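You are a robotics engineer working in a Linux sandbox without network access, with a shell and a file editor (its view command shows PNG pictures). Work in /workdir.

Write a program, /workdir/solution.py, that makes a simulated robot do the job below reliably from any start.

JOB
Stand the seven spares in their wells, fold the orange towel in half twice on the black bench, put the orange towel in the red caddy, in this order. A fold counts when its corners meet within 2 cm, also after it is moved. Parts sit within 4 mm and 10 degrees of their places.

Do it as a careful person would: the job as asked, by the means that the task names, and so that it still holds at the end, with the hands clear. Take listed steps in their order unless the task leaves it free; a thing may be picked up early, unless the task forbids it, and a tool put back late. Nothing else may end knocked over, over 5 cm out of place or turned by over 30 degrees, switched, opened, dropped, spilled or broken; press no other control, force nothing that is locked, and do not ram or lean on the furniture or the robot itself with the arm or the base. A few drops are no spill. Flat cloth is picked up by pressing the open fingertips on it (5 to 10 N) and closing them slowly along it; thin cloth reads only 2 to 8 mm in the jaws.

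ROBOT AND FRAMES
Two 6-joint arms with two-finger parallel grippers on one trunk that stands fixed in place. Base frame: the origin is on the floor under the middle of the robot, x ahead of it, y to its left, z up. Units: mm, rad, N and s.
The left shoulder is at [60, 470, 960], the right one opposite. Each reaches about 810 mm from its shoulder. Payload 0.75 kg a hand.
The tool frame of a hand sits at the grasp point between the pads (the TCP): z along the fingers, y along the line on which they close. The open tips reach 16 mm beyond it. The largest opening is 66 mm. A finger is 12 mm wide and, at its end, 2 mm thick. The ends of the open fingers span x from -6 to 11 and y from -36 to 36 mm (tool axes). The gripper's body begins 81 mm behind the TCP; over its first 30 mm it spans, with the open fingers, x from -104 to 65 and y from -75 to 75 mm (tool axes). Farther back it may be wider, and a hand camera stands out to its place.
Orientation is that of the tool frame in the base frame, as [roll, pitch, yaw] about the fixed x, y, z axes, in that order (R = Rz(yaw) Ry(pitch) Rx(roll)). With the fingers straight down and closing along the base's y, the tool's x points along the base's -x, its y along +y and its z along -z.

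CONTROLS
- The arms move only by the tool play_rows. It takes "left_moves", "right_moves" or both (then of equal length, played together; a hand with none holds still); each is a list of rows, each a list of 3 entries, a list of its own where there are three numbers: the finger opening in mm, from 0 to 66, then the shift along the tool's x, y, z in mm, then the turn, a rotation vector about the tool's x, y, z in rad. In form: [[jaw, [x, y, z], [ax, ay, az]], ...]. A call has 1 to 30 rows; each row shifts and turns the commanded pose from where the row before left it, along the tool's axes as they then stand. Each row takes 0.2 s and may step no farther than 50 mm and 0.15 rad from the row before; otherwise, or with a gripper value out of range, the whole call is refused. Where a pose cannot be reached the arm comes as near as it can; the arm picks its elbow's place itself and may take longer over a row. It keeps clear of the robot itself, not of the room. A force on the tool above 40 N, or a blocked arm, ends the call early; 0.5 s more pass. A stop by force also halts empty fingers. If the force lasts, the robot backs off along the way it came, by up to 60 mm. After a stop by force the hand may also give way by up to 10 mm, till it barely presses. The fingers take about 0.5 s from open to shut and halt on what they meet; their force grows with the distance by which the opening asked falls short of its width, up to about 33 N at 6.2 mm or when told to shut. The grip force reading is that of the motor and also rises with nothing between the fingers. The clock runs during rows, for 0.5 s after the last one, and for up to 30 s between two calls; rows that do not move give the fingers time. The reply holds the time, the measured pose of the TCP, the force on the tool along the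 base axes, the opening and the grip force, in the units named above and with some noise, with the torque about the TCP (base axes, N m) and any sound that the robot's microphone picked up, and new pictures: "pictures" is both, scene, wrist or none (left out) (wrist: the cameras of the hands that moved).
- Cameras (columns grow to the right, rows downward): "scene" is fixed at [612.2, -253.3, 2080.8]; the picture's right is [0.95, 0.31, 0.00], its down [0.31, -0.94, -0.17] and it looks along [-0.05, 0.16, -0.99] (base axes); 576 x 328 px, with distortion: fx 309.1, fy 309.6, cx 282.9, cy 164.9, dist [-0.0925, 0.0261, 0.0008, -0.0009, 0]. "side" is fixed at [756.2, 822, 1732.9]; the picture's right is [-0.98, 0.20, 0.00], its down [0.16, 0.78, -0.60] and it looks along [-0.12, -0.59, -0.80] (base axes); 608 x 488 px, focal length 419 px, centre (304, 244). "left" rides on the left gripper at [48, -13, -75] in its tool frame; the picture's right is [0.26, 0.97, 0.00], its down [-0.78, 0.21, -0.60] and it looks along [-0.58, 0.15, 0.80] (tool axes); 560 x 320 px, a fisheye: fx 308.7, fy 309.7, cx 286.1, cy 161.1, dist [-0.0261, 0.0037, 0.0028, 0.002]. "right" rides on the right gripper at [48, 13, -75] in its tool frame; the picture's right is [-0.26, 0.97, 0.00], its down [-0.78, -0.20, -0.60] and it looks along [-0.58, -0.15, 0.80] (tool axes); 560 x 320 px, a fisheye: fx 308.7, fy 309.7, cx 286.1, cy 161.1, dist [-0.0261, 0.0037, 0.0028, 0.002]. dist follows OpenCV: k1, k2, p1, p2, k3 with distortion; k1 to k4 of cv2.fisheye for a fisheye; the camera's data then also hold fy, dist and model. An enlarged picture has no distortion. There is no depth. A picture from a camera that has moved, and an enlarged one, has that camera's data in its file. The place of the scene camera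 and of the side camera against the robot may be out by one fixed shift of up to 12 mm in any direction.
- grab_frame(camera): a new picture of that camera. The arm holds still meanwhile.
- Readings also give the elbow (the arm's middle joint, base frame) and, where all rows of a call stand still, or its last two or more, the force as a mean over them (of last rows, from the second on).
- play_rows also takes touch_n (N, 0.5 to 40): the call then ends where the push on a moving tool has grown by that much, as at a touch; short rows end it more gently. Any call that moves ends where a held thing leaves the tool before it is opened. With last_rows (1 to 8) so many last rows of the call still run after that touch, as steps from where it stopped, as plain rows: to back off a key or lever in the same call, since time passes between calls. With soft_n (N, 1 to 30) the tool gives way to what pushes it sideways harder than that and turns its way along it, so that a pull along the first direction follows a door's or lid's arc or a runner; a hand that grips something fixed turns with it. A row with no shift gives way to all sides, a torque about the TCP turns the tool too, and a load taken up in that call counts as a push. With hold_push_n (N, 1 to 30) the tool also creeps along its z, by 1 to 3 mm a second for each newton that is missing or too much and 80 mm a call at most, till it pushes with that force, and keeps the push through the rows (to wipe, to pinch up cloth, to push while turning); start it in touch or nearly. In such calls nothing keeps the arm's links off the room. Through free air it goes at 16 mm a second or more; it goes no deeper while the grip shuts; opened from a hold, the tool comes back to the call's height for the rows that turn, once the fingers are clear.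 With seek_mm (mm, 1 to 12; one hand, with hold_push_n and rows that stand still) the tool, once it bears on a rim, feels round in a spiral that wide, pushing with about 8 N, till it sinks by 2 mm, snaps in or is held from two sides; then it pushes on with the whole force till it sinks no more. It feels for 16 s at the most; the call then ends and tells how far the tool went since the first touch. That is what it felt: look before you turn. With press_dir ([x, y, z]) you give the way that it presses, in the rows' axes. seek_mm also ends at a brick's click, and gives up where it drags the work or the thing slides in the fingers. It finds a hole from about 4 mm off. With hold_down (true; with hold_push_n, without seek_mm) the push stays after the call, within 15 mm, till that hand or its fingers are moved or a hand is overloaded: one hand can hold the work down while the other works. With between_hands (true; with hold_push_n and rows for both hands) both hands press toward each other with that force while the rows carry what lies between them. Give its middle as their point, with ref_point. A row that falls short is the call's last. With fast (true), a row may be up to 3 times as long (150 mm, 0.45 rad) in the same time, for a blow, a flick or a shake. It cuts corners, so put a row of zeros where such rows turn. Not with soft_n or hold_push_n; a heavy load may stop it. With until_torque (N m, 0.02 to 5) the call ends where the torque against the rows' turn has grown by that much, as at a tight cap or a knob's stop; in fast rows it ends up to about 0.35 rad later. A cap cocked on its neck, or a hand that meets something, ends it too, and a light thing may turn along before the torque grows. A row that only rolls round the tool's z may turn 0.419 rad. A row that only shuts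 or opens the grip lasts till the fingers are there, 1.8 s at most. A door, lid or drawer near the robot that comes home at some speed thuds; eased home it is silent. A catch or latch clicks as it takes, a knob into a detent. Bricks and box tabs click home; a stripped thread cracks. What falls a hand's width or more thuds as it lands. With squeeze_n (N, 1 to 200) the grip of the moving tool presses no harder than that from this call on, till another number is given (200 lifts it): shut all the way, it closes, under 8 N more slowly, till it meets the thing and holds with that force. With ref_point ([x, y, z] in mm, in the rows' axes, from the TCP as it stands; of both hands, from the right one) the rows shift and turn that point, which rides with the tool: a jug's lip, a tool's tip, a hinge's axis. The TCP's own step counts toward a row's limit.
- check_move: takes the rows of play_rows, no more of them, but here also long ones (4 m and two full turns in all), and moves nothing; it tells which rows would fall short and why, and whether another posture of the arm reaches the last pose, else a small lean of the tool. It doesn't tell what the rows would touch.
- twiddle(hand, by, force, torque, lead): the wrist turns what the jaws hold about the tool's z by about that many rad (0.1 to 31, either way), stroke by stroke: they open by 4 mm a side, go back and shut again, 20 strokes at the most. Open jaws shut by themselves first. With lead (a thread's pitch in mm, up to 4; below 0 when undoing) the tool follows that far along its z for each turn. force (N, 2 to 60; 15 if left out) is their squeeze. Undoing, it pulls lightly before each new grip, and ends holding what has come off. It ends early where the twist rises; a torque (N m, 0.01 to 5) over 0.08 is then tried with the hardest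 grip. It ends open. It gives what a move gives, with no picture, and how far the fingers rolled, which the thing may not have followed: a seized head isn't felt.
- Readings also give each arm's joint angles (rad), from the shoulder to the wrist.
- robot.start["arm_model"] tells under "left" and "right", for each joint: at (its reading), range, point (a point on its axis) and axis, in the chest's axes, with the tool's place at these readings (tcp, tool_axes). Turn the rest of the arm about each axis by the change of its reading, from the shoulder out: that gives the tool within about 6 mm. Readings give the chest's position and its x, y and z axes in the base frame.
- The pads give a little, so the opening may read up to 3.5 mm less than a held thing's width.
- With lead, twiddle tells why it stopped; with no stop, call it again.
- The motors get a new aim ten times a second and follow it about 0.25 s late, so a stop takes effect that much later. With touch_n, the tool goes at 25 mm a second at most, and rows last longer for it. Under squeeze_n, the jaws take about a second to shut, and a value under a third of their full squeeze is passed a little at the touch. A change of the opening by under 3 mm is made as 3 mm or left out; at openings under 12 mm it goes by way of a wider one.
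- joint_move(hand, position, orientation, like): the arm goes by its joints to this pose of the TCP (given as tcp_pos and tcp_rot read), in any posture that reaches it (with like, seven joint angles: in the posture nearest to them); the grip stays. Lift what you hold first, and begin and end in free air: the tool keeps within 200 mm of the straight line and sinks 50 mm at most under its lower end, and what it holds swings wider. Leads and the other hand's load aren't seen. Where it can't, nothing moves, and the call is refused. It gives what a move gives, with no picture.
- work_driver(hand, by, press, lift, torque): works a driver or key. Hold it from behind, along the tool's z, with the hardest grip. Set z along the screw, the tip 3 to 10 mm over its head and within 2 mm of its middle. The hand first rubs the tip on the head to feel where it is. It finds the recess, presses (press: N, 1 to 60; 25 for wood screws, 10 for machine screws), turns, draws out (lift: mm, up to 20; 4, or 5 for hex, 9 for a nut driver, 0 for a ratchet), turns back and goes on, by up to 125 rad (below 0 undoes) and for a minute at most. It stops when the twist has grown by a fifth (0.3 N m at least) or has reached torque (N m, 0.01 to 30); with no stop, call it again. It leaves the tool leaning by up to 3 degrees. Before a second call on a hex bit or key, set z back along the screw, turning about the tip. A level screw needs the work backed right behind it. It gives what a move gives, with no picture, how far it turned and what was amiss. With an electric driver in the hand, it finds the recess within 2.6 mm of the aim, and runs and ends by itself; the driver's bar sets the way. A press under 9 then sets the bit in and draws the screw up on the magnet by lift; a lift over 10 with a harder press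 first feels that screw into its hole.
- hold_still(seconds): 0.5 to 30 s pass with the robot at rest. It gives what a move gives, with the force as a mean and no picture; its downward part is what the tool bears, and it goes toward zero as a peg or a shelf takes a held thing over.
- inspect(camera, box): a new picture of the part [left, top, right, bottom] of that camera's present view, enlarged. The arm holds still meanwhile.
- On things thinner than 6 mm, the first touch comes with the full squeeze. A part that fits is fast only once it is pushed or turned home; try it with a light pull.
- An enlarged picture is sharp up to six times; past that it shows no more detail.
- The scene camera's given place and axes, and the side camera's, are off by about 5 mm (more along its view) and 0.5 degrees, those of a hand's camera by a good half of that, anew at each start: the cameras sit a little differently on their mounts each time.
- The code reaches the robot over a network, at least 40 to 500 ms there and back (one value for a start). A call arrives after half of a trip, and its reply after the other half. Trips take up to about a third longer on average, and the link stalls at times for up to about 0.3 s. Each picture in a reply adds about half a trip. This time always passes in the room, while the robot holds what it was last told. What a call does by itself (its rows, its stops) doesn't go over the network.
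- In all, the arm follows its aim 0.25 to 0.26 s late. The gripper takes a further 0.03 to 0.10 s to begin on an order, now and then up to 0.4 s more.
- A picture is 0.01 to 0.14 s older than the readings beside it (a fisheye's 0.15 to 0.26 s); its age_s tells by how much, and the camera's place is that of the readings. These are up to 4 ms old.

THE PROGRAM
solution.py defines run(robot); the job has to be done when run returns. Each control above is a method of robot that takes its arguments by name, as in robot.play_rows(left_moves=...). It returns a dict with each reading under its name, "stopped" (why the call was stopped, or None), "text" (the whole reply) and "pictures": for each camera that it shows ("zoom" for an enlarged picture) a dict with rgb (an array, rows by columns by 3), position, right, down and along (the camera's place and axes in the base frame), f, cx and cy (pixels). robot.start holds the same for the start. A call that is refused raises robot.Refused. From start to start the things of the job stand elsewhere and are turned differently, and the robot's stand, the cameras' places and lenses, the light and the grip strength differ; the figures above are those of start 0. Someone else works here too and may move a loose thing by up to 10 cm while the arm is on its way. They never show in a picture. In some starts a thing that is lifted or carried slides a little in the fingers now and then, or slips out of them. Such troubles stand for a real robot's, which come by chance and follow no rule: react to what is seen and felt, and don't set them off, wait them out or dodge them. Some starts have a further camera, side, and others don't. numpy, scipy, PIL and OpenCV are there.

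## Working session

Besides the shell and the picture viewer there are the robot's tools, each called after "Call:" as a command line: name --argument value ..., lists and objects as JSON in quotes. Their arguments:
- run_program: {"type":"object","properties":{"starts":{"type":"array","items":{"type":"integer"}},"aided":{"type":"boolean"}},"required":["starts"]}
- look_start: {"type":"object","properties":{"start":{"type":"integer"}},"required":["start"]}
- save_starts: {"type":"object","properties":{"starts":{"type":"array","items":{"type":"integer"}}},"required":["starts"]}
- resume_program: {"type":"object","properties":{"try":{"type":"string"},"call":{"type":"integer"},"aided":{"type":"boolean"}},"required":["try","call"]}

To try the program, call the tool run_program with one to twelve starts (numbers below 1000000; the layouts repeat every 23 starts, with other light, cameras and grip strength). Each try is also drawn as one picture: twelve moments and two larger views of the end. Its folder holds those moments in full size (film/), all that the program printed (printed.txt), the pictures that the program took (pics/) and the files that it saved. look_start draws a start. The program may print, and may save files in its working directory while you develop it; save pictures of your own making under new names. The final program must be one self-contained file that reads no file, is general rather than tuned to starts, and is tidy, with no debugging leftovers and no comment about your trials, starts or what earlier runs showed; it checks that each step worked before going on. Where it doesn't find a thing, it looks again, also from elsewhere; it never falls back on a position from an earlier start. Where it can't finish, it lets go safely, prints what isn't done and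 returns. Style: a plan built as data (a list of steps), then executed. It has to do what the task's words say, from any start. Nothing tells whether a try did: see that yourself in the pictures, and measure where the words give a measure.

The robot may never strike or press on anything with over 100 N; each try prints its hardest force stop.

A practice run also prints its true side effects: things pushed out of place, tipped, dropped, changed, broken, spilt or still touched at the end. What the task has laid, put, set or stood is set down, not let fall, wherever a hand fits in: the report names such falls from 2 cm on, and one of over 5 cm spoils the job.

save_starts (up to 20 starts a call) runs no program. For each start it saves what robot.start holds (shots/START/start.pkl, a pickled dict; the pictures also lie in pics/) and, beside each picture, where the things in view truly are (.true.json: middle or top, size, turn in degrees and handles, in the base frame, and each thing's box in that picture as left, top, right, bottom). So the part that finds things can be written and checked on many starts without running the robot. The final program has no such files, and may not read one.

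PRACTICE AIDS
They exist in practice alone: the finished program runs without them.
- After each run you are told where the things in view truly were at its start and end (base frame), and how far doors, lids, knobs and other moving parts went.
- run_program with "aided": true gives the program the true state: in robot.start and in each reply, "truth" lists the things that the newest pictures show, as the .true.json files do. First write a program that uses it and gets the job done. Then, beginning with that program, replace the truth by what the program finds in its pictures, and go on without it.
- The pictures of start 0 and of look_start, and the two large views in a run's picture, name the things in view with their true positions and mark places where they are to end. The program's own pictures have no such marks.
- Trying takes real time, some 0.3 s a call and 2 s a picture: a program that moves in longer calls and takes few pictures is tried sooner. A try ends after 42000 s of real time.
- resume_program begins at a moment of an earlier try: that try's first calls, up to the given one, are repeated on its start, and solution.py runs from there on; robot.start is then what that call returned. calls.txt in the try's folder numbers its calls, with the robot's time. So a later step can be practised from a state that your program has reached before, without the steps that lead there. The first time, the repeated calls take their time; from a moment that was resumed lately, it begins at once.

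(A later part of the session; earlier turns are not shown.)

```bash
cd /workdir && cat src/70_rig.py src/80_scene.py
```

```text
# ---------------------------------------------------------------- moving and looking

HANDS = ("left", "right")
OPEN = 66.0
FINGERS_DOWN = np.diag([-1.0, 1.0, -1.0])
STICTION = np.array([4.5, 10, 7, 2, 1.5, 3.5]) / 1000  # rad by which a joint trails its command


class Unfinished(Exception):
    """A step that can't be completed."""


def hand_axes(facing, lean=(0.0, 0.0, 0.0)):
    """Fingers down with the camera looking along the heading facing, then leaned so that the tips swing along lean."""
    return turn(np.cross(lean, UP)) @ about_z(facing) @ FINGERS_DOWN


class Arm:
    """One arm's state. Poses are true ones, save aim, which is the pose last commanded."""

    def __init__(self, name, link, survey):
        self.name, self.link, self.survey = name, link, survey
        self.jaw, self.aim, self.trim = OPEN, None, np.zeros(6)
        self.sag = np.array([0.011, 0.055, 0.009])
        self.doubt = np.diag([0, 0, 0, 0, 0, 0, 0.003, 0.015, 0.002]) ** 2

    def read(self, reply):
        self.read_pose = Pose(reply[self.name + "_tcp_pos"],
                              Rotation.from_euler("xyz", reply[self.name + "_tcp_rot"]).as_matrix())
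        self.q = self.link.inverse(self.read_pose)
        self.width = reply[self.name + "_width"]
        self.force = np.array(reply.get(self.name + "_mean force", reply[self.name + "_contact_force"]))

    @property
    def offsets(self):
        return self.survey["joints", self.name]

    @property
    def pose(self):
        return self.link.forward(self.q + self.offsets).shifted(self.survey["base", self.name])

    def joints_for(self, pose):
        """What the joints read when the tool truly stands at this pose."""
        return self.link.inverse(pose.shifted(-self.survey["base", self.name])) - self.offsets

    def loads(self, q):
        """How far each of the sag's terms lets the joints hang below their command."""
        loads = np.zeros((6, 3))
        loads[1, :2] = 1.0, length((self.link.chain(q)[1][4] - self.link.shoulder)[:2]) / 1000 - 0.4
        loads[2, 2] = math.sin(q[1] + q[2])
        return loads

    def droop(self, q):
        return self.loads(q) @ self.sag

    def command(self, pose):
        q = self.joints_for(pose)
        return q - self.droop(q)

    @property
    def goal(self):
        """The true pose that the present command asks for."""
        q = self.link.inverse(self.aim) - self.trim
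        return self.link.forward(q + self.droop(q) + self.offsets).shifted(self.survey["base", self.name])

    def forget_aim(self):
        """Guesses the command from the readings, after the robot has changed it by itself."""
        self.aim, self.trim = self.link.forward(self.q - self.droop(self.q)), np.zeros(6)
        self.doubt = block_diag(np.diag([12, 12, 12, 0.025, 0.025, 0.025]) ** 2, self.doubt[6:, 6:])

    def learn_aim(self):
        """With the hand at rest in free air, corrects the command and the sag by the readings."""
        q = self.link.inverse(self.aim) - self.trim
        jacobian = self.link.jacobian(q)
        slope = np.column_stack([np.eye(6), jacobian @ self.loads(q)])
        noise = jacobian * (0.004 + 0.5 * (STICTION - np.abs(self.trim)))
        gain = self.doubt @ slope.T @ np.linalg.inv(slope @ self.doubt @ slope.T + noise @ noise.T)
        step = gain @ jacobian @ (self.q - q - self.droop(q))
        self.aim, self.sag = self.aim.nudged(step[:6]), self.sag + step[6:]
        self.doubt = self.doubt - gain @ slope @ self.doubt

    def ease(self, *poses):
        return min(self.link.ease(pose) for pose in poses)

    def outward(self, point):
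        return unit(at_height(np.asarray(point) - self.link.shoulder, 0))

    def polar(self, pose):
        """A pose as bearing, radius and height round the waist, with the hand's lean and spin against that bearing."""
        away = pose.p - self.link.shoulder
        R = about_z(-heading(away)) @ pose.R
        axis = np.cross(-UP, R[:, 2])
        swing = unit(axis) * math.atan2(length(axis), -R[2, 2])
        return np.array([heading(away), length(away[:2]), pose.p[2], swing[0], swing[1],
                         heading(-(turn(-swing) @ R)[:, 0])])

    def from_polar(self, polar):
        bearing, radius, z, swing_x, swing_y, spin = polar
        return Pose(at_height(self.link.shoulder + radius * level(bearing), z),
                    about_z(bearing) @ turn([swing_x, swing_y, 0]) @ about_z(spin) @ FINGERS_DOWN)

    def line_to(self, end):
        start = self.goal
        return lambda s: start.toward(end, s)

    def swing_to(self, *stops):
        polars = np.array([self.polar(pose) for pose in (self.goal, *stops)])
        return lambda s: self.from_polar([np.interp(s * len(stops), range(len(polars)), part) for part in polars.T])

    def raised(self, pose, by):
        """The pose lifted, and drawn in as far as the arm's reach asks."""
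        pose = pose.shifted(UP * by)
        wrist = pose.p - self.link.hand * pose.R[:, 2] - self.link.shoulder
        excess = length(wrist[:2]) - math.sqrt((self.link.span - 10) ** 2 - wrist[2] ** 2)
        return pose.shifted(-max(excess, 0) * unit(at_height(wrist, 0)))

    def rest_pose(self):
        """Folded over the robot's own stand, out of the overhead camera's way."""
        return self.from_polar([-math.copysign(1.45, self.link.shoulder[1]), 230, self.link.shoulder[2] + 70, 0, 0, 0])


class Rig:
    """The robot's controls, in calibrated terms."""

    def __init__(self, robot):
        self.robot, start = robot, robot.start
        links = {hand: Linkage(start["arm_model"][hand], start["chest position"]) for hand in HANDS}
        self.survey = Survey(links)
        self.arms = [Arm(hand, links[hand], self.survey) for hand in HANDS]
        self.lenses = {name: View(picture) for name, picture in start["pictures"].items()}
        self.read(start)
        for arm in self.arms:
            arm.forget_aim()
            arm.mount = arm.read_pose.inverse() * self.lenses[arm.name].pose

    def read(self, reply):
        self.reply = reply
        for arm in self.arms:
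            arm.read(reply)

    def play(self, commands, jaws=None, **options):
        """Plays lists of joint commands, one list per arm; returns why they were stopped, or None."""
        count = len(next(iter(commands.values())))
        for first in range(0, count, 30):
            moves = {}
            for arm, joints in commands.items():
                rows = moves[arm.name + "_moves"] = []
                for i in range(first, min(first + 30, count)):
                    aim = arm.aim if joints[i] is None else arm.link.forward(joints[i])
                    step, arm.aim = arm.aim.inverse() * aim, aim
                    arm.jaw = arm.jaw if jaws is None else float(np.clip(jaws[i], 0, OPEN))
                    rows.append([arm.jaw, np.round(step.p, 4).tolist(), np.round(turn_of(step.R), 6).tolist()])
            self.read(self.robot.play_rows(**moves, **options))
            stopped = self.reply["stopped"] or next((key for key in self.reply if "out of reach" in key), None)
            for arm in commands:
                if "hold_push_n" not in options and length(arm.aim.p - arm.read_pose.p) > 50:
                    stopped = stopped or "the arm did not follow"
                if stopped or "hold_push_n" in options:
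                    arm.forget_aim()
            if stopped:
                note("STOPPED", stopped, self.reply.get(stopped))
                return stopped
        return None

    def follow(self, paths, speed=200.0, rest=1, touching=False, **options):
        """Moves arms together along paths, each a function from 0..1 to true poses, easing in and out."""
        marks = np.linspace(0, 1, 41)
        cost = np.full(40, 1e-6)
        for path in paths.values():
            poses = [path(s) for s in marks]
            steps = np.array([b.minus(a) for a, b in zip(poses, poses[1:])])
            cost = np.maximum.reduce([cost, np.linalg.norm(steps[:, :3], axis=1) / (0.2 * speed),
                                      np.linalg.norm(steps[:, 3:], axis=1) / min(0.125, speed / 1000)])
        total = np.append(0, np.cumsum(cost))
        count = int(math.ceil(total[-1])) + 2
        pace = np.minimum(1, np.minimum(np.arange(count) + 1, count - np.arange(count)) / 3)
        stations = np.interp(np.cumsum(pace) / pace.sum() * total[-1], total, marks)
        commands = {}
        for arm, path in paths.items():
            before, commands[arm] = arm.command(path(0)), []
            for s in stations:
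                q = arm.command(path(s))
                arm.trim, before = np.clip(arm.trim + 2 * (q - before), -STICTION, STICTION), q
                commands[arm].append(q + arm.trim)
            commands[arm] += [None] * rest
        stopped = self.play(commands, **options)
        if not stopped and not touching:
            for arm in paths:
                arm.learn_aim()
        return stopped

    def line(self, arm, pose, speed=120.0, **options):
        return self.follow({arm: arm.line_to(pose)}, speed, **options)

    def swing(self, arm, pose, speed=210.0, **options):
        return self.follow({arm: arm.swing_to(pose)}, speed, **options)

    def settle(self, goals, within=1.5, tries=4):
        """Corrects the commands till each arm stands at its goal."""
        for _ in range(tries):
            errors = {arm: goal.minus(arm.pose) for arm, goal in goals.items()}
            paths = {arm: arm.line_to(arm.goal.nudged(0.8 * error)) for arm, error in errors.items()
                     if length(error * [1, 1, 0.5, 40, 40, 40]) > within}
            if not paths or self.follow(paths, 60.0):
                return

    def grip(self, arms, jaw, rows=3, **options):
        return self.play({arm: [None] * rows for arm in arms}, [jaw] * rows, **options)

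    def park(self, *arms):
        """Draws arms up and in, then round to their rest."""
        paths = {}
        for arm in arms:
            rest = arm.rest_pose()
            if length(arm.pose.p - rest.p) > 40:
                paths[arm] = arm.swing_to(arm.from_polar([arm.polar(arm.goal)[0], *arm.polar(rest)[1:]]), rest)
        if paths:
            self.follow(paths, 210.0, rest=0)

    def calibrated(self, view, arm):
        """Gives a picture its camera's true pose and, for a hand's camera, the fingers' shade."""
        view.source = (arm.name, arm.q, arm.mount) if arm else ("scene", None, self.lenses["scene"].pose)
        self.survey.refresh(view)
        if arm:
            view.hidden = finger_shade(view, arm.pose.inverse() * view.pose, arm.width, 2.5)
        return view

    def look(self, arm=None):
        """A new picture from an arm's camera, or from the overhead one."""
        name = arm.name if arm else "scene"
        reply = self.robot.grab_frame(camera=name)
        return self.with_pose(View(reply["pictures"][name]), arm)

    def with_pose(self, view, arm):
        if arm:
            arm.q = arm.link.inverse(view.pose * arm.mount.inverse())
        return self.calibrated(view, arm)

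    def zoom(self, points, arm=None, margin=15.0):
        """An enlarged picture that takes in these points."""
        name = arm.name if arm else "scene"
        wide = self.calibrated(copy.copy(self.lenses[name]), arm)
        pixels = wide.pixels(np.atleast_2d(points))
        pad = margin * wide.focal[0] / length(np.mean(np.atleast_2d(points), axis=0) - wide.pose.p)
        middle = np.clip((pixels.min(axis=0) + pixels.max(axis=0)) / 2, 0, wide.size)
        half = np.maximum(np.ptp(pixels, axis=0) / 2 + pad, wide.size / 12)
        box = np.concatenate([np.maximum(middle - half, 0), np.minimum(middle + half, wide.size)])
        reply = self.robot.inspect(camera=name, box=[int(round(v)) for v in box])
        return self.with_pose(View(reply["pictures"]["zoom"]), arm)


# ---------------------------------------------------------------- the workplace

class Workplace:
    """What is known of the bench and the things on it."""

    def __init__(self, robot):
        self.rig = Rig(robot)
        self.survey, self.arms = self.rig.survey, self.rig.arms
        self.caddy_key = None

    @property
    def bench(self):
        return self.survey.bench

    @property
    def caddy(self):
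        return self.survey.landmark(self.caddy_key)


def caddy_corners(pose):
    return pose(np.column_stack([CORNER_SIGNS * CADDY_HALF, np.full(4, CADDY_RIM / 2)]))


def find_caddy(work):
    """Finds the caddy, and by it the bench's height, from overhead."""
    rig = work.rig
    for _ in range(3):
        rig.park(*work.arms)
        for rough in spot_caddy(rig.look())[:3]:
            view = rig.zoom(caddy_corners(rough), margin=30)
            ray = np.append(unit(rough.p - view.pose.p), np.zeros(3))
            fit = fit_caddy(view, rough, np.column_stack([loose(6, 6, 0, 0.01, 0.03), 40 * ray]))
            if fit.score > 0.45:
                work.caddy_key = work.survey.new_landmark(fit.pose)
                work.survey.add(work.caddy_key, fit)
                return
    raise Unfinished("the red caddy was not found")


def sight_caddy(work, view):
    """Fits the caddy in a picture and, where that works, improves the calibration by it."""
    fit = fit_caddy(view, work.caddy, work.survey.freedom(view, work.caddy.p, work.caddy_key))
    good = fit.score > 0.45 and fit.share > 0.12 and fit.strain < 6
    note("caddy", view.source[0], fit.score, fit.share, fit.strain, good)
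    if good:
        work.survey.add(work.caddy_key, fit)
    return good


def aimed(arm, eye, target, roll=0.0):
    """The tool pose that puts the hand's camera at eye with the target showing between the fingertips."""
    sight = arm.mount.R @ unit([0.0, -0.2, 1.0])
    wanted = unit(target - eye)
    R = hand_axes(heading(wanted))
    axis = np.cross(R @ sight, wanted)
    R = turn(wanted * roll) @ turn(unit(axis) * math.asin(length(axis))) @ R
    return Pose(eye - R @ arm.mount.p, R)


def calibration_pose(work, arm, target, steepest):
    """The reachable view of a target that tells most about the arm, or else the one that looks down most steeply."""
    survey, bearing = work.survey, heading(target - arm.link.shoulder)
    best = (-np.inf, None)
    for swing, radius, height, roll in itertools.product(
            (-0.9, -0.45, 0, 0.45, 0.9), (220, 330, 440, 540), (230, 320, 410), (-0.7, 0, 0.7)):
        eye = at_height(arm.link.shoulder + radius * level(bearing + swing), work.bench + height)
        pose = aimed(arm, eye, target, roll)
        steepness = height / length(target - eye)
        if arm.ease(pose) < 0.1 or steepness < 0.38 or not in_free_air(work, arm, pose):
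            continue
        slope = survey.slope((arm.name, arm.link.inverse(pose), arm.mount), eye)[:, :survey.blocks["mount", "scene"].start]
        spread = slope @ survey.spread[:slope.shape[1], :slope.shape[1]] @ slope.T
        gain = np.linalg.slogdet(spread + survey.JITTER)[1] - length(target - eye) / 500
        best = max(best, (min(steepness, 0.85) - abs(roll) - abs(swing) if steepest else gain, pose), key=lambda b: b[0])
    return best[1]


def in_free_air(work, arm, pose):
    """Whether a hand at this pose is well clear of the bench's things, the robot's stand and the other arm's rest."""
    others = [other.rest_pose().p for other in work.arms if other is not arm]
    over_stand = pose.p[0] < 260 and abs(pose.p[1]) < 700
    return (pose.p[2] > work.bench + (200 if over_stand else 145) and length((pose.p - others[0])[:2]) > 330
            and length((pose.p - arm.link.shoulder)[:2]) > 200)


def calibrate(work, arm, count=7):
    """Looks at the caddy from several sides to learn the arm's joint offsets and its camera's mount."""
    rig, views = work.rig, []
    for attempt in range(count + 4):
        target = work.caddy([0, 60 - 7 * attempt, RACK_TOP])
        rig.swing(arm, calibration_pose(work, arm, target, steepest=attempt == 0), rest=2)
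        far = length(arm.pose.p - target) > 400
        view = rig.zoom(caddy_corners(work.caddy), arm, 40 if views else 90) if far else rig.look(arm)
        if sight_caddy(work, view):
            views.append(view)
        if len(views) == count:
            break
    if len(views) < 4:
        raise Unfinished(f"the {arm.name} hand's camera can't make out the caddy")
    for view in views:
        work.survey.withdraw(view)
        sight_caddy(work, work.survey.refresh(view))
```

```bash
cd /workdir && cat src/85_handling.py dev/x_base.py dev/x7.py
```

```text
# ---------------------------------------------------------------- planning grasps

FINGER_GAP = 8.0
STAND_FRONT, STAND_BELOW = 115.0, 128.0  # the robot's stand: its front ahead of the shoulders, its top below them


def obstacles(work, but=None):
    """Points on the caddy and on the spares."""
    rack = [(x, y, RACK_TOP) for x in np.arange(-165, 166, 7.5) for y in np.arange(RACK_EDGE, CADDY_HALF[1], 7.5)]
    corners = np.column_stack([CORNER_SIGNS * CADDY_HALF, np.full(4, CADDY_RIM)])
    rim = [line_edge(corners[i - 1], corners[i], 6)[0] for i in range(4)]
    things = [pose(SPARES[name].spots[0]) for name, pose in work.spares.items() if name != but]
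    return np.concatenate([work.caddy(np.concatenate([rack, *rim]))] + things)


def clearance(work, arm, tool, boxes, points):
    """How far a hand at this pose stays from the points, the bench and the robot's stand."""
    corners = tool(box_corners(boxes))
    stand = np.maximum(corners[:, 0] - arm.link.shoulder[0] - STAND_FRONT,
                       corners[:, 2] - arm.link.shoulder[2] + STAND_BELOW)
    near = np.all((points > corners.min(axis=0) - 25) & (points < corners.max(axis=0) + 25), axis=1)
    return min(box_gap(boxes, tool.inverse()(points[near])), stand.min(), corners[:, 2].min() - work.bench + 3)


def jaw_for(shape, grasp):
    across = 2 * shape.radius if shape.round else 2 * np.abs(grasp.R[:2, 1]) @ shape.half
    return min(OPEN, across + 2 * FINGER_GAP)


def awkwardness(work, arm, tool, boxes, points):
    """The cost of working at this pose; infinite where the arm can't take it or the hand doesn't fit."""
    ease, spin = arm.ease(tool, arm.raised(tool, 90)), arm.polar(tool)[5]
    if ease < 0 or abs(spin) > 2.4:
        return np.inf
    room = clearance(work, arm, tool, boxes, points)
    return np.inf if room < 1 else 10 * max(0.12 - ease, 0) + 0.2 * spin ** 2 + 8 / min(room, 20)


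def twins(shape, pose, free_spin):
    """The poses in which a spare counts as standing at this one."""
    count = 18 if shape.round or free_spin else 4 if shape.half[0] == shape.half[1] else 2
    return [pose * Pose(R=about_z(2 * math.pi * i / count)) for i in range(count)]


def plan_hop(work, arm, name, goals):
    """The easiest way for an arm to take a spare to one of these poses: its cost and the hand's two poses."""
    shape, points = SPARES[name], obstacles(work, name)
    starts = twins(shape, work.spares[name], False)
    best = (np.inf, None, None)
    for pitch, side in itertools.product(np.radians([0, 10, 20, 30, 40, 50, 60]), range(len(set(shape.half)))):
        cost, tools = 3 * pitch ** 2 + pitch, []
        if cost >= best[0]:
            break
        grasp = Pose(UP * shape.grip_height, hand_axes(side * math.pi / 2, level(side * math.pi / 2) * pitch))
        boxes = hand_boxes(jaw_for(shape, grasp))
        for poses in (starts, goals):
            costs = [awkwardness(work, arm, pose * grasp, boxes, points) for pose in poses]
            cost += min(costs)
            tools.append(poses[int(np.argmin(costs))] * grasp)
        if cost < best[0]:
            best = (cost, *tools)
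    return best


# ---------------------------------------------------------------- handling the spares

def nearest_twin(shape, pose, like):
    """Of the poses in which the spare looks the same, the one turned most like another."""
    if shape.round:
        local = pose.R.T @ like.R
        return pose * Pose(R=about_z(math.atan2(local[1, 0] - local[0, 1], local[0, 0] + local[1, 1])))
    return max(twins(shape, pose, False), key=lambda twin: np.trace(twin.R.T @ like.R))


def travel(work, arm, tool, name=None):
    """Takes the hand, with the spare that it may hold, over everything in its way to a pose."""
    rig, points, boxes = work.rig, obstacles(work, name), hand_boxes(arm.jaw)
    rig.park(*[other for other in work.arms if other is not arm])
    if name:
        load = work.held(SPARES[name].spots[0])
        boxes = np.concatenate([boxes, [[load.min(axis=0), load.max(axis=0)]]])
    start = arm.goal
    for height in np.arange(min(start.p[2], tool.p[2]), work.bench + 330, 10):
        ends = [arm.raised(end, max(height - end.p[2], 0)) for end in (start, tool)]
        polars = np.linspace(arm.polar(ends[0]), arm.polar(ends[1]), 30)
        if all(clearance(work, arm, arm.from_polar(polar), boxes, points) > 20 for polar in polars):
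            break
    if ends[0].p[2] > start.p[2] + 3:
        rig.line(arm, ends[0], 180.0, rest=0)
    sinks = ends[1].p[2] > tool.p[2] + 3
    rig.swing(arm, ends[1] if sinks else tool, rest=0 if sinks else 1)
    if sinks:
        rig.line(arm, tool, 150.0)


def fit_spare(view, name, anchor, freedom):
    """The best fit of a spare near where it is expected."""
    shape, scale = SPARES[name], view.focal[0] / length(anchor.p - view.pose.p)
    reaches = [reach for reach in (24, 14, 8, 5) if reach < 3 * scale * length(freedom[:2])] + [4, 2.5]
    return Fit(view, shape.edges, anchor, freedom, reaches)


def check_hold(work, arm, name, view):
    """Finds how the spare sits in the fingers."""
    tool, shape = arm.pose, SPARES[name]
    anchor = tool * work.held
    freedom = carried(anchor.p - tool.p) @ in_axes(tool.R) @ np.diag([2.0, 1.5, 1.0, 0.015, 0.03, 0.02])
    fit = fit_spare(view, name, anchor, freedom)
    note("hold", name, fit.score, fit.share, fit.strain, (tool.inverse() * fit.pose).minus(work.held) * [1, 1, 1, 57, 57, 57])
    tag(what="held", name=name, fit=(fit.pose.p, fit.pose.R))
    work.held = tool.inverse() * fit.pose
    return fit


def pick_up(work, arm, name, tool):
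    """Takes a spare with the hand at about this pose; returns whether it is held."""
    rig, shape = work.rig, SPARES[name]
    grasp = work.spares[name].inverse() * tool
    arm.jaw = jaw_for(shape, grasp)
    top = work.spares[name](shape.spots[0])[:, 2].max()
    travel(work, arm, arm.raised(tool, top + 40 - tool.p[2]))
    fit = fit_spare(rig.look(arm), name, work.spares[name], loose(5, 5, 1.5, 0.01, 0.06))
    tag(what="hover", name=name, fit=(fit.pose.p, fit.pose.R))
    note("hover", name, fit.score, fit.share, fit.strain, fit.pose.minus(work.spares[name]) * [1, 1, 1, 57, 57, 57])
    work.spares[name] = fit.pose
    tool = fit.pose * grasp
    rig.follow({arm: arm.swing_to(arm.raised(tool, top + 22 - tool.p[2]), tool)}, 70.0)
    rig.settle({arm: tool}, 2.0, 2)
    note("at", arm.pose.minus(tool) * [1, 1, 1, 57, 57, 57])
    rig.grip([arm], 0.0, squeeze_n=20 if shape.round else 12)
    note("shut", arm.width, rig.reply[arm.name + "_grasp_force"], arm.pose.minus(tool) * [1, 1, 1, 57, 57, 57])
    work.held = arm.pose.inverse() * fit.pose
    work.held.p[1] -= work.held(grasp.p)[1]
    rig.line(arm, arm.raised(tool, 28), 80.0)
    check_hold(work, arm, name, rig.look(arm))
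    return True


def let_go(work, arm, name):
    """Opens the fingers round a spare that stands, and lifts them clear of it."""
    rig, shape = work.rig, SPARES[name]
    work.spares[name] = arm.pose * work.held
    rig.grip([arm], jaw_for(shape, work.held.inverse()), 2)
    top = work.spares[name](shape.spots[0])[:, 2].max()
    rig.line(arm, arm.raised(arm.pose, top + 40 - arm.pose.p[2]), 80.0)
    fit = fit_spare(rig.look(arm), name, work.spares[name], loose(3, 3, 2, 0.03, 0.06))
    tag(what="left", name=name, fit=(fit.pose.p, fit.pose.R))
    note("left", name, fit.score, fit.share, fit.strain, fit.pose.minus(work.spares[name]) * [1, 1, 1, 57, 57, 57])
    work.spares[name] = fit.pose


def set_down(work, arm, name, place):
    rig = work.rig
    tool = place * work.held.inverse()
    travel(work, arm, arm.raised(tool, 30), name)
    rig.line(arm, tool.shifted(-3 * UP), 40.0)
    note("down", (arm.pose * work.held).minus(place) * [1, 1, 1, 57, 57, 57], arm.force)
    let_go(work, arm, name)


def insert(work, arm, name, place):
    rig, shape = work.rig, SPARES[name]
    depth = RACK_TOP - CADDY_FLOOR
    travel(work, arm, (place * work.held.inverse()).shifted(UP * (depth + 10)), name)
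    view = rig.look(arm)
    check_hold(work, arm, name, view)
    fit = Fit(view, caddy_edges, work.caddy, work.survey.freedom(view, work.caddy.p, work.caddy_key, loose(1, 1, 0.5)))
    tag(caddy=(fit.pose.p, fit.pose.R))
    note("well", fit.score, fit.share, fit.strain, fit.pose(well_mouth(name)) - work.caddy(well_mouth(name)))
    place = nearest_twin(shape, fit.pose * Pose(at_height(well_mouth(name), CADDY_FLOOR)), arm.pose * work.held)
    tool = place * work.held.inverse()

    def error():
        return (arm.pose * work.held).minus(place)

    note("above", error() * [1, 1, 1, 57, 57, 57])
    for height in (depth + 6, depth + 3):
        foot = arm.goal * work.held
        rig.line(arm, foot.nudged(-error()).shifted(UP * height) * work.held.inverse(), 30.0)
        note("above", error() * [1, 1, 1, 57, 57, 57], arm.force)
    rig.line(arm, arm.goal.shifted(-at_height(0.5 * error(), error()[2] - depth + 7)), 20.0)
    note("try", error() * [1, 1, 1, 57, 57, 57], arm.force)
    if error()[2] > depth - 3.5:
        rig.play({arm: [None] * 3}, hold_push_n=5, seek_mm=4, press_dir=(-arm.pose.R[2]).tolist())
        note("seek", error() * [1, 1, 1, 57, 57, 57], arm.force, rig.reply["text"][:200])
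    rig.line(arm, arm.goal.shifted(-UP * (error()[2] + 2)), 30.0)
    note("in", error() * [1, 1, 1, 57, 57, 57], arm.force)
    let_go(work, arm, name)


import pickle, time, os
LOG=[]
class Rec:
    def __init__(s,robot):
        s.r=robot; s.start=robot.start; s.last=robot.start; s.Refused=robot.Refused
        LOG.append(('start',{},s.strip(robot.start)))
    def strip(s,d):
        o=dict(d); o['pictures']={c:{k:(cv2.imencode('.png',v[...,::-1])[1] if k=='rgb' else v) for k,v in p.items()} for c,p in (d.get('pictures') or {}).items()}
        return o
    def __getattr__(s,n):
        f=getattr(s.r,n)
        def g(**k):
            t=time.time(); d=f(**k); o=s.strip(d); o['wall']=time.time()-t; LOG.append((n,k,o))
            if 'left_tcp_pos' in d: s.last=d
            return d
        return g
def save(): pickle.dump(LOG,open('log.pkl','wb'))
def tag(**k): LOG[-1][2].update(k)
def rpose(d,h): return Pose(d[h+'_tcp_pos'],Rotation.from_euler('xyz',d[h+'_tcp_rot']).as_matrix())
def xtool(yaw,tilt=0,side=0):
    return about_z(yaw)@turn([side,0,0])@turn([0,-tilt,0])@np.diag([-1.,1,-1])
def xrows(a,b,jaw,step=40,astep=0.12):
    w=turn_of(a.R.T@b.R)
    n=int(max(1,np.ceil(length(b.p-a.p)/step),np.ceil(length(w)/astep)))
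    out=[];R=a.R
    for i in range(n):
        out.append([float(jaw),(R.T@(b.p-a.p)/n).tolist(),(w/n).tolist()]); R=R@turn(w/n)
    return out
class X:
    def __init__(s,r,h): s.r=r; s.h=h; s.c=rpose(r.last,h); s.jaw=66
    def go(s,T,still=2,step=40,**k):
        rows=xrows(s.c,T,s.jaw,step)+[[s.jaw,[0,0,0],[0,0,0]]]*still
        while len(rows)>30: s.r.play_rows(**{s.h+'_moves':rows[:30]}); rows=rows[30:]
        d=s.r.play_rows(**{s.h+'_moves':rows},**k); s.c=T; tag(cmd=(s.h,T.p,T.R)); return d
    def jm(s,T):
        d=s.r.joint_move(hand=s.h,position=T.p.tolist(),orientation=Rotation.from_matrix(T.R).as_euler('xyz').tolist()); s.c=T; tag(cmd=(s.h,T.p,T.R)); return d
def xzoom(r,cam,view,P,rad):
    px=view.pixels(np.array(P,float)); h=rad*view.focal[0]/length(np.array(P)-view.pose.p)
    b=[px[0]-h,px[1]-h,px[0]+h,px[1]+h]
    b=[int(round(np.clip(v,0,m))) for v,m in zip(b,list(view.size)*2)]
    try: return r.inspect(camera=cam,box=b)
    except r.Refused as e: print('refused',b,e)
def truths(d): return {t['name']+('T' if 'top' in t else ''):t for t in d.get('truth',[])}
def fmt(a):
    if isinstance(a,Pose): return fmt(a.p)+fmt(np.degrees(Rotation.from_matrix(a.R).as_euler('xyz')))
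    if isinstance(a,(float,np.floating)): return '%.2f'%a
    if isinstance(a,np.ndarray): return np.array2string(a,precision=1,suppress_small=True,max_line_width=200).replace('\n','')
    if isinstance(a,(list,tuple)): return '('+' '.join(fmt(x) for x in a)+')'
    return str(a)
def note(*a):
    n=sum(1 for x in LOG if x[0] not in('start','check_move'))
    NOTES.append('[%d] '%n+' '.join(fmt(x) for x in a))
NOTES=[]
def save():
    pickle.dump(LOG,open('log.pkl','wb')); open('notes.txt','w').write('\n'.join(NOTES)+'\n')
TN={'grease pot':'grease pot','descaler bottle':'small descaler bottle','thermostat carton':'yellow thermostat carton','drain valve':'drain valve','anode rod':'anode rod','sealant stick':'sealant stick','lamp carton':'blue lamp carton'}
def tspare(T,n):
    t=T[TN[n]]; return Pose(t['centre'][:2]+[t['foot_top_z'][0]],about_z(np.radians(t['yaw']+90)))
_wp=Rig.with_pose
def _wp2(self,view,arm):
    v=_wp(self,view,arm); tag(vpose=(v.pose.p,v.pose.R),arm=arm and arm.name,tool=arm and (arm.pose.p,arm.pose.R),width=arm and arm.width,bench=self.survey.bench if 'bench' in self.survey.blocks else None); return v
Rig.with_pose=_wp2
import types,io
class _P(pickle.Pickler):
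    def persistent_id(s,o):
        if isinstance(o,Rec): return 'ROBOT'
        if isinstance(o,(type,types.FunctionType)) and globals().get(o.__name__) is o: return o.__name__
def ncalls(): return BASE[0]+sum(1 for x in LOG if x[0] not in('start','check_move'))
BASE=[0]
def checkpoint(w,label=''):
    n=ncalls()
    with open(f'ck{n}.pkl','wb') as f: _P(f).dump(w)
    note('CHECKPOINT',n,label)
def restore(r,run,n):
    class U(pickle.Unpickler):
        def persistent_load(s,i): return r if i=='ROBOT' else globals()[i]
    w=U(open(f'/workdir/runs/{run}/ck{n}.pkl','rb')).load(); BASE[0]=n; return w
def note(*a): NOTES.append('[%d] '%ncalls()+' '.join(fmt(x) for x in a))
def run(robot):
    r=Rec(robot)
    try:
        w=Workplace(r); S=w.survey; rig=w.rig; L,R=w.arms; T=truths(robot.start)
        find_caddy(w); 
        rig.look(); T.update(truths(LOG[-1][2]))
        w.spares={n:Pose(at_height(tspare(T,n).p,w.bench),tspare(T,n).R) for n in SPARES}
        for y in(-50,200,450):
            for x in(330,600): rig.zoom(np.array([x,y,w.bench]),margin=165); tag(what='tile')
        calibrate(w,R,6); rig.park(R); calibrate(w,L,6); rig.park(L); note(w.caddy,tspare(T,'anode rod').p)
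        for n in SPARES: w.spares[n].p[2]=w.bench
        checkpoint(w)
        c=np.array(T['orange towel']['corners']); near=c[np.argsort(c[:,0])[:2]]; near=near[np.argsort(near[:,1])]; x0=np.interp(0,near[:,1],near[:,0])
        for i,n in enumerate(SPARES):
            sh=SPARES[n]; spot=Pose([x0+40,0,w.bench+4])
            for arm,goals,put in((L,twins(sh,spot,True),set_down),(R,twins(sh,w.caddy*Pose(at_height(well_mouth(n),4)),False),insert)):
                t=time.process_time(); cost,a,b=plan_hop(w,arm,n,goals); note('PLAN',n,arm.name,cost,arm.polar(a)[3:]*57,arm.polar(b)[3:]*57,time.process_time()-t)
                place=b*a.inverse()*w.spares[n]
                pick_up(w,arm,n,a); put(w,arm,n,place)
                t=truths(LOG[-1][2]).get(TN[n]); note('TRUE',t and (t['centre'],t['tilt'],t['foot_top_z']))
        rig.park(R); checkpoint(w)
    finally: save()
```

```bash
cd /workdir && cat dev/x_towel.py dev/x8.py dev/lib.py dev/dry.py dev/ed.py
```

```text
def xreach(arm,p,closing,extra=0.06):
    out=arm.outward(p); b=heading(out); f=b+wrap(closing+math.pi/2-b,math.pi)
    return xreachf(arm,p,f,extra)
def xreachf(arm,p,f,extra=0.06,pitch_only=True):
    out=arm.outward(p); d=level(f) if pitch_only else out
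    for t in np.arange(0,1.4,.005):
        T=Pose(p,hand_axes(f,d*t))
        if arm.ease(T)>extra: return T
    raise Unfinished('reach %s'%p)
def xtowel(w,label='',side=True):
    r=w.rig.robot
    w.rig.zoom(np.array(w.tw['centre']),margin=getattr(w,'mg',230)); t=truths(LOG[-1][2]).get('orange towel') or w.tw; w.tw=t; tag(what='show')
    if side: xzoom(r,'side',w.rig.lenses['side'],t['centre'],getattr(w,'mg',230)*.8); tag(what='show'); t=w.tw=truths(LOG[-1][2]).get('orange towel') or t
    c=np.array(t['own_corners']); note(label,(c-[0,0,w.bench]).astype(int).tolist(),'top',t['top_z']-w.bench,{k:v for k,v in t.items() if k not in('own_corners','corners','name','centre','top_z','box')}); return c
def close_up(w,p,rad=70): xzoom(w.rig.robot,'side',w.rig.lenses['side'],p,rad); tag(what='show')
def st(w,arm,label): note(label,arm.name,arm.pose.p-[0,0,w.bench],'goal',arm.goal.p-[0,0,w.bench],'F',arm.force,'w',arm.width,w.rig.reply['stopped'] or '')
def tipz(T,jaw): return T([[x,y*(jaw/2+1),16.5] for x in(-5,5) for y in(-1,1)])[:,2].min()
def ontip(T,z,jaw=0):
    tip=T([0,0,15]); T=T.shifted(at_height(T.p-tip,0)); return T.shifted(UP*(z-tipz(T,jaw)))
def xpinch(w,goals,jaw=40,push=7,show=True):
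    rig=w.rig; arms=list(goals)
    for a in arms: a.jaw=jaw
    rig.follow({a:a.swing_to(a.raised(T,150)) for a,T in goals.items()})
    rig.follow({a:a.line_to(T.shifted(UP*25)) for a,T in goals.items()})
    rig.follow({a:a.line_to(T.shifted(UP*3)) for a,T in goals.items()},50,touching=True)
    rig.play({a:[None]*8 for a in arms},hold_push_n=push,squeeze_n=200)
    for a in arms: st(w,a,'press')
    jaws=list(np.linspace(jaw,0,10))+[0,0]
    for _ in range(6):
        js=[j for j in jaws if j<max(a.width for a in arms)]
        if not rig.play({a:[None]*len(js) for a in arms},js,hold_push_n=push): break
    for a in arms: st(w,a,'closed')
def fix011(w):
    for a in w.arms:
        a.sag=np.array([0.011,0.075,0.0105]); a.doubt=np.diag([0,0,0,0,0,0,0.002,0.005,0.001])**2; a.forget_aim()
    w.tw={'centre':[422,80,749]}
def xlay(w,A,F,hang,B,d,lead=40,show=True):
    """lift from A (dict of points), lay so that pinch ends at B moving along d"""
    rig=w.rig; z0=w.bench+20
    def T(a,p,h): return xreachf(a,at_height(p,z0+h),F[a])
    rig.follow({a:a.line_to(T(a,A[a],30)) for a in A},60)
    rig.follow({a:a.line_to(T(a,A[a],hang+10)) for a in A},100)
    for a in A: st(w,a,'up')
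    S={a:B[a]-d*(hang+lead) for a in A}
    rig.follow({a:a.line_to(T(a,S[a],hang)) for a in A},100)
    if show: xtowel(w,'hang')
    rig.follow({a:a.line_to(T(a,(S[a]+B[a])/2,hang/2)) for a in A},80)
    if show: xtowel(w,'half')
    rig.follow({a:a.line_to(T(a,B[a],6)) for a in A},80,touching=True)
    for a in A: st(w,a,'end')
    if show: close_up(w,list(A)[0].pose.p,110)
    rig.grip(list(A),45); rig.follow({a:a.line_to(a.goal.shifted(UP*130+d*20)) for a in A},100); rig.park(*A)
def H(tip,f,pitch=0,roll=0,off=0):
    """tip = point at tool (0,off,16.5); roll>0 swings tips to the left of facing"""
    R=turn(level(f)*roll)@hand_axes(f,level(f)*pitch)
    return Pose(np.array(tip,float)-R@[0,off,16.5]+UP*5*abs(math.sin(pitch)),R)
def via(*P):
    def p(s):
        i=min(int(s*(len(P)-1)),len(P)-2); return P[i].toward(P[i+1],s*(len(P)-1)-i)
    return p
def least_pitch(arm,fn):
    for t in np.arange(0,1.0,.03):
        P=fn(t)
        if arm.ease(*P)>0.05: note('pitch',arm.name,t*57); return P
    raise Unfinished('reach %s %s'%(arm.name,[(round(arm.ease(p),2),arm.link.inverse(p).round(2).tolist()) for p in fn(0.1) if arm.ease(p)<.05]))
def go(w,P,idx,speed=90,**k): return w.rig.follow({a:via(a.goal,*[P[a][i] for i in idx]) for a in P},speed,**k)
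def xfold1(w,inset=45,jaw=36):
    rig=w.rig; L,R=w.arms; b=w.bench
    c=xtowel(w,'start',False); tag(what=None)
    u=unit(at_height(c[1]+c[2]-c[0]-c[3],0)); v=np.cross(UP,u)
    A={L:(c[2]+c[3])/2-v*inset,R:(c[0]+c[1])/2+v*inset}; half=length(A[L]-A[R])/2
    U,V=w.caddy.R[:,0],w.caddy.R[:,1]; m=w.caddy([-15,395,0]); m=m+V*max(10-m[1],0); P={}
    for a,sg in((L,1),(R,-1)):
        f0,f1=heading(-sg*v),heading(-sg*V); B=m+V*sg*half
        def fn(t):
            ro=-sg*next((x for x in np.arange(.6,0,-.05) if a.ease(H(B+U*25+UP*25,f1,t,-sg*x))>.06),0); w.ro=ro
            return [H(at_height(A[a],b+4),f0,t),H(at_height(A[a],b+35),f0,t),H(at_height(A[a],b+140),f0,t),
                H(B-U*155+UP*135,f1,t),H(B-U*90+UP*70,f1,t,ro/2),H(B-U*22+UP*14,f1,t,ro),H(B+UP*8,f1,t,ro),H(B+U*25+UP*25,f1,t,ro),H(B+U*25+UP*150,f1,t)]
        P[a]=least_pitch(a,fn); note('pitch roll',w.ro)
    xpinch(w,{a:P[a][0] for a in P},jaw,show=False)
    go(w,P,[1],60); go(w,P,[2]); go(w,P,[3]); go(w,P,[4,5,6],touching=True); rig.grip([L,R],20); go(w,P,[7,8]); rig.park(L,R)
    w.tw['centre']=m-U*60; c=xtowel(w,'fold1'); checkpoint(w); return c
def xscoop(w,a,e,d,f,depth=27,jaw=60,ro=.8,push=2,speed=20):
    """e edge point, d direction into cloth, f facing"""
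    rig=w.rig; sg=np.sign(np.cross(level(f),d)[2]); a.jaw=jaw
    S=lambda s,z,off=jaw/2+1: H(e+d*s+UP*z,f,0,sg*ro,-sg*off)
    rig.swing(a,S(-15,150)); rig.line(a,S(-15,14)); rig.line(a,S(-15,4),40)
    dn=lambda:(-a.aim.R[2]).tolist()
    rig.play({a:[None]*6},hold_push_n=push,press_dir=dn()); st(w,a,'down'); note(a.pose([0,-sg*(jaw/2+1),16.5])-e)
    err=S(depth,0).p-a.pose.p; err[2]=0
    rig.line(a,a.goal.shifted(err),speed,touching=True,pictures='wrist',hold_push_n=push,press_dir=dn()); tag(what='show'); st(w,a,'in'); note(a.pose([0,-sg*(jaw/2+1),16.5])-e)
    g=a.goal; js=np.linspace(jaw,0,9)[1:]; end=H(e+d*(depth+8)+UP*12,f,0,sg*.75,-sg*3)
    rig.play({a:[a.command(g.toward(end,min(1,(jaw-j)/(jaw-6)))) for j in js]+[None]*2},list(js)+[0,0],squeeze_n=200,pictures='wrist'); tag(what='show'); st(w,a,'shut')
def xfold2(w):
    rig=w.rig; L,R=w.arms; b=w.bench; c=np.array(w.tw['own_corners'])
    v=unit(at_height(c[2]+c[3]-c[0]-c[1],0)); u=np.cross(v,UP); f=heading(u)
    e=at_height((c[2]+c[3])/2+u*55,b); xscoop(w,L,e,-v,f)
    end=at_height((c[0]+c[1])/2+u*55,b); drag=max(350-w.caddy.inverse()(end)[1],20-end[1])
    rig.line(L,H(e-v*15+UP*20,f,0,-.7),50); rig.line(L,H(e+v*(drag-27)+UP*20,f,0,-.7),100)
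    w.tw['centre']=end+v*(drag+150); c=xtowel(w,'dragged',False)
    end=at_height((c[0]+c[1])/2+u*55,b)
    P=[H(end+v*290+UP*100,f,0,-.3),H(end+v*200+UP*175,f),H(end+v*110+UP*100,f),H(end+v*45+UP*35,f),H(end+v*31+UP*15,f)]; note('pitch ease',L.ease(*P))
    go(w,{L:P},[0,1,2]); close_up(w,end+v*100+UP*50,130); go(w,{L:P},[3,4],60,touching=True,pictures='wrist'); tag(what='show'); close_up(w,end+v*50,100); st(w,L,'end')
    rig.grip([L],14); rig.line(L,H(end-v*30+UP*24,f),40,pictures='wrist'); tag(what='show'); rig.line(L,L.raised(L.goal,120)); rig.park(L)
    w.tw['centre']=end+v*100; w.mg=130; xtowel(w,'fold2'); checkpoint(w)
exec(open('/workdir/dev/x_towel.py').read())
def run(robot):
    r=Rec(robot)
    try:
        w=restore(r,'020_start1',284); rig=w.rig; L,R=w.arms; b=w.bench; v=w.caddy.R[:,1]; u=w.caddy.R[:,0]; f=heading(u)
        for ro,speed,push in((1.0,20,2),(1.0,120,2),(.8,120,3)):
            c=np.array(w.tw['own_corners']); e=at_height((c[2]+c[3])/2+u*50,b); note('TEST',ro,speed,push)
            xscoop(w,L,e,-v,f,30,66,ro,push,speed)
            rig.line(L,H(e-v*20+UP*40,f,0,-.3),50); st(w,L,'up'); close_up(w,L.pose.p,80); rig.zoom(L.pose([0,0,0]),L,45); tag(what='show')
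            rig.line(L,H(e+v*5+UP*10,f,0,-.7),50); rig.line(L,L.goal,50); rig.play({L:[L.command(L.goal.shifted(UP*9))]*3},[30]*3); rig.line(L,L.goal.shifted(v*50+UP*10),50); rig.line(L,L.goal.shifted(UP*100+v*80)); xtowel(w,'after',False); tag(what=None)
    finally: save()
import glob,pickle,json,sys,os
sys.path.insert(0,'/workdir/dev')
for _f in sorted(glob.glob('/workdir/src/*.py')): exec(compile(open(_f).read(),_f,'exec'))
from mont import mont
np.set_printoptions(precision=2,suppress=True,linewidth=170)
def dec(p):
    p=dict(p)
    if p['rgb'].ndim<3: p['rgb']=cv2.imdecode(p['rgb'],1)[...,::-1]
    return p
def rundir(run,s=None): return glob.glob(f'/workdir/runs/{int(run):03d}_'+('*' if s is None else f'start{s}'))[0]
def load(run,s=None): return pickle.load(open(rundir(run,s)+'/log.pkl','rb'))
def wr(n,rgb): cv2.imwrite('/workdir/view/'+n,np.ascontiguousarray(rgb[...,::-1]) if rgb.ndim==3 else rgb)
def rpose(d,h): return Pose(d[h+'_tcp_pos'],Rotation.from_euler('xyz',d[h+'_tcp_rot']).as_matrix())
def truths(L):
    T={}
    for n,k,o in L[:6]:
        for t in o.get('truth',[]): T.setdefault(t['name']+('T' if 'top' in t else ''),t)
    return T
def tcaddy(T):
    c=T['red caddyT']; return Pose(c['top'],about_z(np.radians(c['yaw']+90)))*Pose([0,36,-4])
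def draw(v,P,col=(0,255,0),im=None,sc=1):
    if im is None: im=cv2.resize(v.rgb[...,::-1],None,fx=sc,fy=sc,interpolation=cv2.INTER_CUBIC)
    for p in v.pixels(P):
        q=np.round((p+.5)*sc-.5).astype(int)
        if 0<=q[0]<im.shape[1] and 0<=q[1]<im.shape[0]: im[q[1]:q[1]+1+(sc<2),q[0]:q[0]+1+(sc<2)]=col
    return im
def note(*a): print(*a)
TN={'grease pot':'grease pot','descaler bottle':'small descaler bottle','thermostat carton':'yellow thermostat carton','drain valve':'drain valve','anode rod':'anode rod','sealant stick':'sealant stick','lamp carton':'blue lamp carton'}
def tspare(T,n):
    t=T[TN[n]]; return Pose(t['centre'][:2]+[t['foot_top_z'][0]],about_z(np.radians(t['yaw']+90)))
def lview(o):
    v=View(dec(list(o['pictures'].values())[0])); v.pose=Pose(*o['vpose'])
    if o['arm']: v.hidden=finger_shade(v,Pose(*o['tool']).inverse()*v.pose,o['width'],2.5)
    return v
def shot(s):
    T={}
    for c in('scene','side','left','right'):
        f=f'/workdir/shots/{s}/pics/000_{c}.true.json'
        if os.path.exists(f):
            for t in json.load(open(f))['things']: T.setdefault(t['name']+('T' if 'top' in t else ''),t)
    return pickle.load(open(f'/workdir/shots/{s}/start.pkl','rb')),T
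"""kinematic dry run of solution.py from a logged state: dry.py RUN START"""
import sys,os,runpy,copy
from lib import *
LG=load(sys.argv[1],sys.argv[2]); os.makedirs('/tmp/dry',exist_ok=True); os.chdir('/tmp/dry')
class Rb:
    class Refused(Exception): pass
    def __init__(s):
        src=LG[:2] if len(sys.argv)>3 else LG
        s.start=dict([o for n,k,o in src if 'left_tcp_pos' in o][-1]); s.pic=[o for n,k,o in src if n=='inspect'][-1]; s.d=dict(s.start); s.start['pictures']={}; s.d['pictures']={}
    def play_rows(s,**k):
        for h in('left','right'):
            T=rpose(s.d,h)
            for j,d,w in k.get(h+'_moves',[]):
                assert length(d)<=50 and length(w)<=.15,(d,w)
                T=T*Pose(d,turn(w)); s.d[h+'_width']=max(j,4)
            s.d[h+'_tcp_pos']=T.p; s.d[h+'_tcp_rot']=Rotation.from_matrix(T.R).as_euler('xyz')
        s.d['stopped']=None; return dict(s.d)
    def inspect(s,**k): o=dict(s.pic); o['pictures']={c:dec(p) for c,p in o['pictures'].items()}; return o
runpy.run_path('/workdir/solution.py')['run'](Rb()); print(os.popen('grep pitch notes.txt').read())
def sub(f,a,b):
    f=find(f); s=open(f).read(); assert s.count(a)==1,(f,a[:80],s.count(a)); open(f,'w').write(s.replace(a,b))
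def find(f):
    import glob
    return f if '/' in f else glob.glob('/workdir/src/'+f+'*')[0]
def swap(f,name,new):
    """replace top-level def/class, or 'Class.method'"""
    import ast
    f=find(f); s=open(f).read(); body=ast.parse(s).body
    for part in name.split('.'):
        node=[n for n in body if getattr(n,'name',None)==part][0]; body=node.body
    L=s.split('\n'); a=min([node.lineno]+[d.lineno for d in node.decorator_list])-1; b=node.end_lineno
    if not new:
        while b<len(L)-1 and not L[b].strip(): b+=1
    open(f,'w').write('\n'.join(L[:a]+(new.rstrip('\n').lstrip('\n').split('\n') if new else [])+L[b:]))
```

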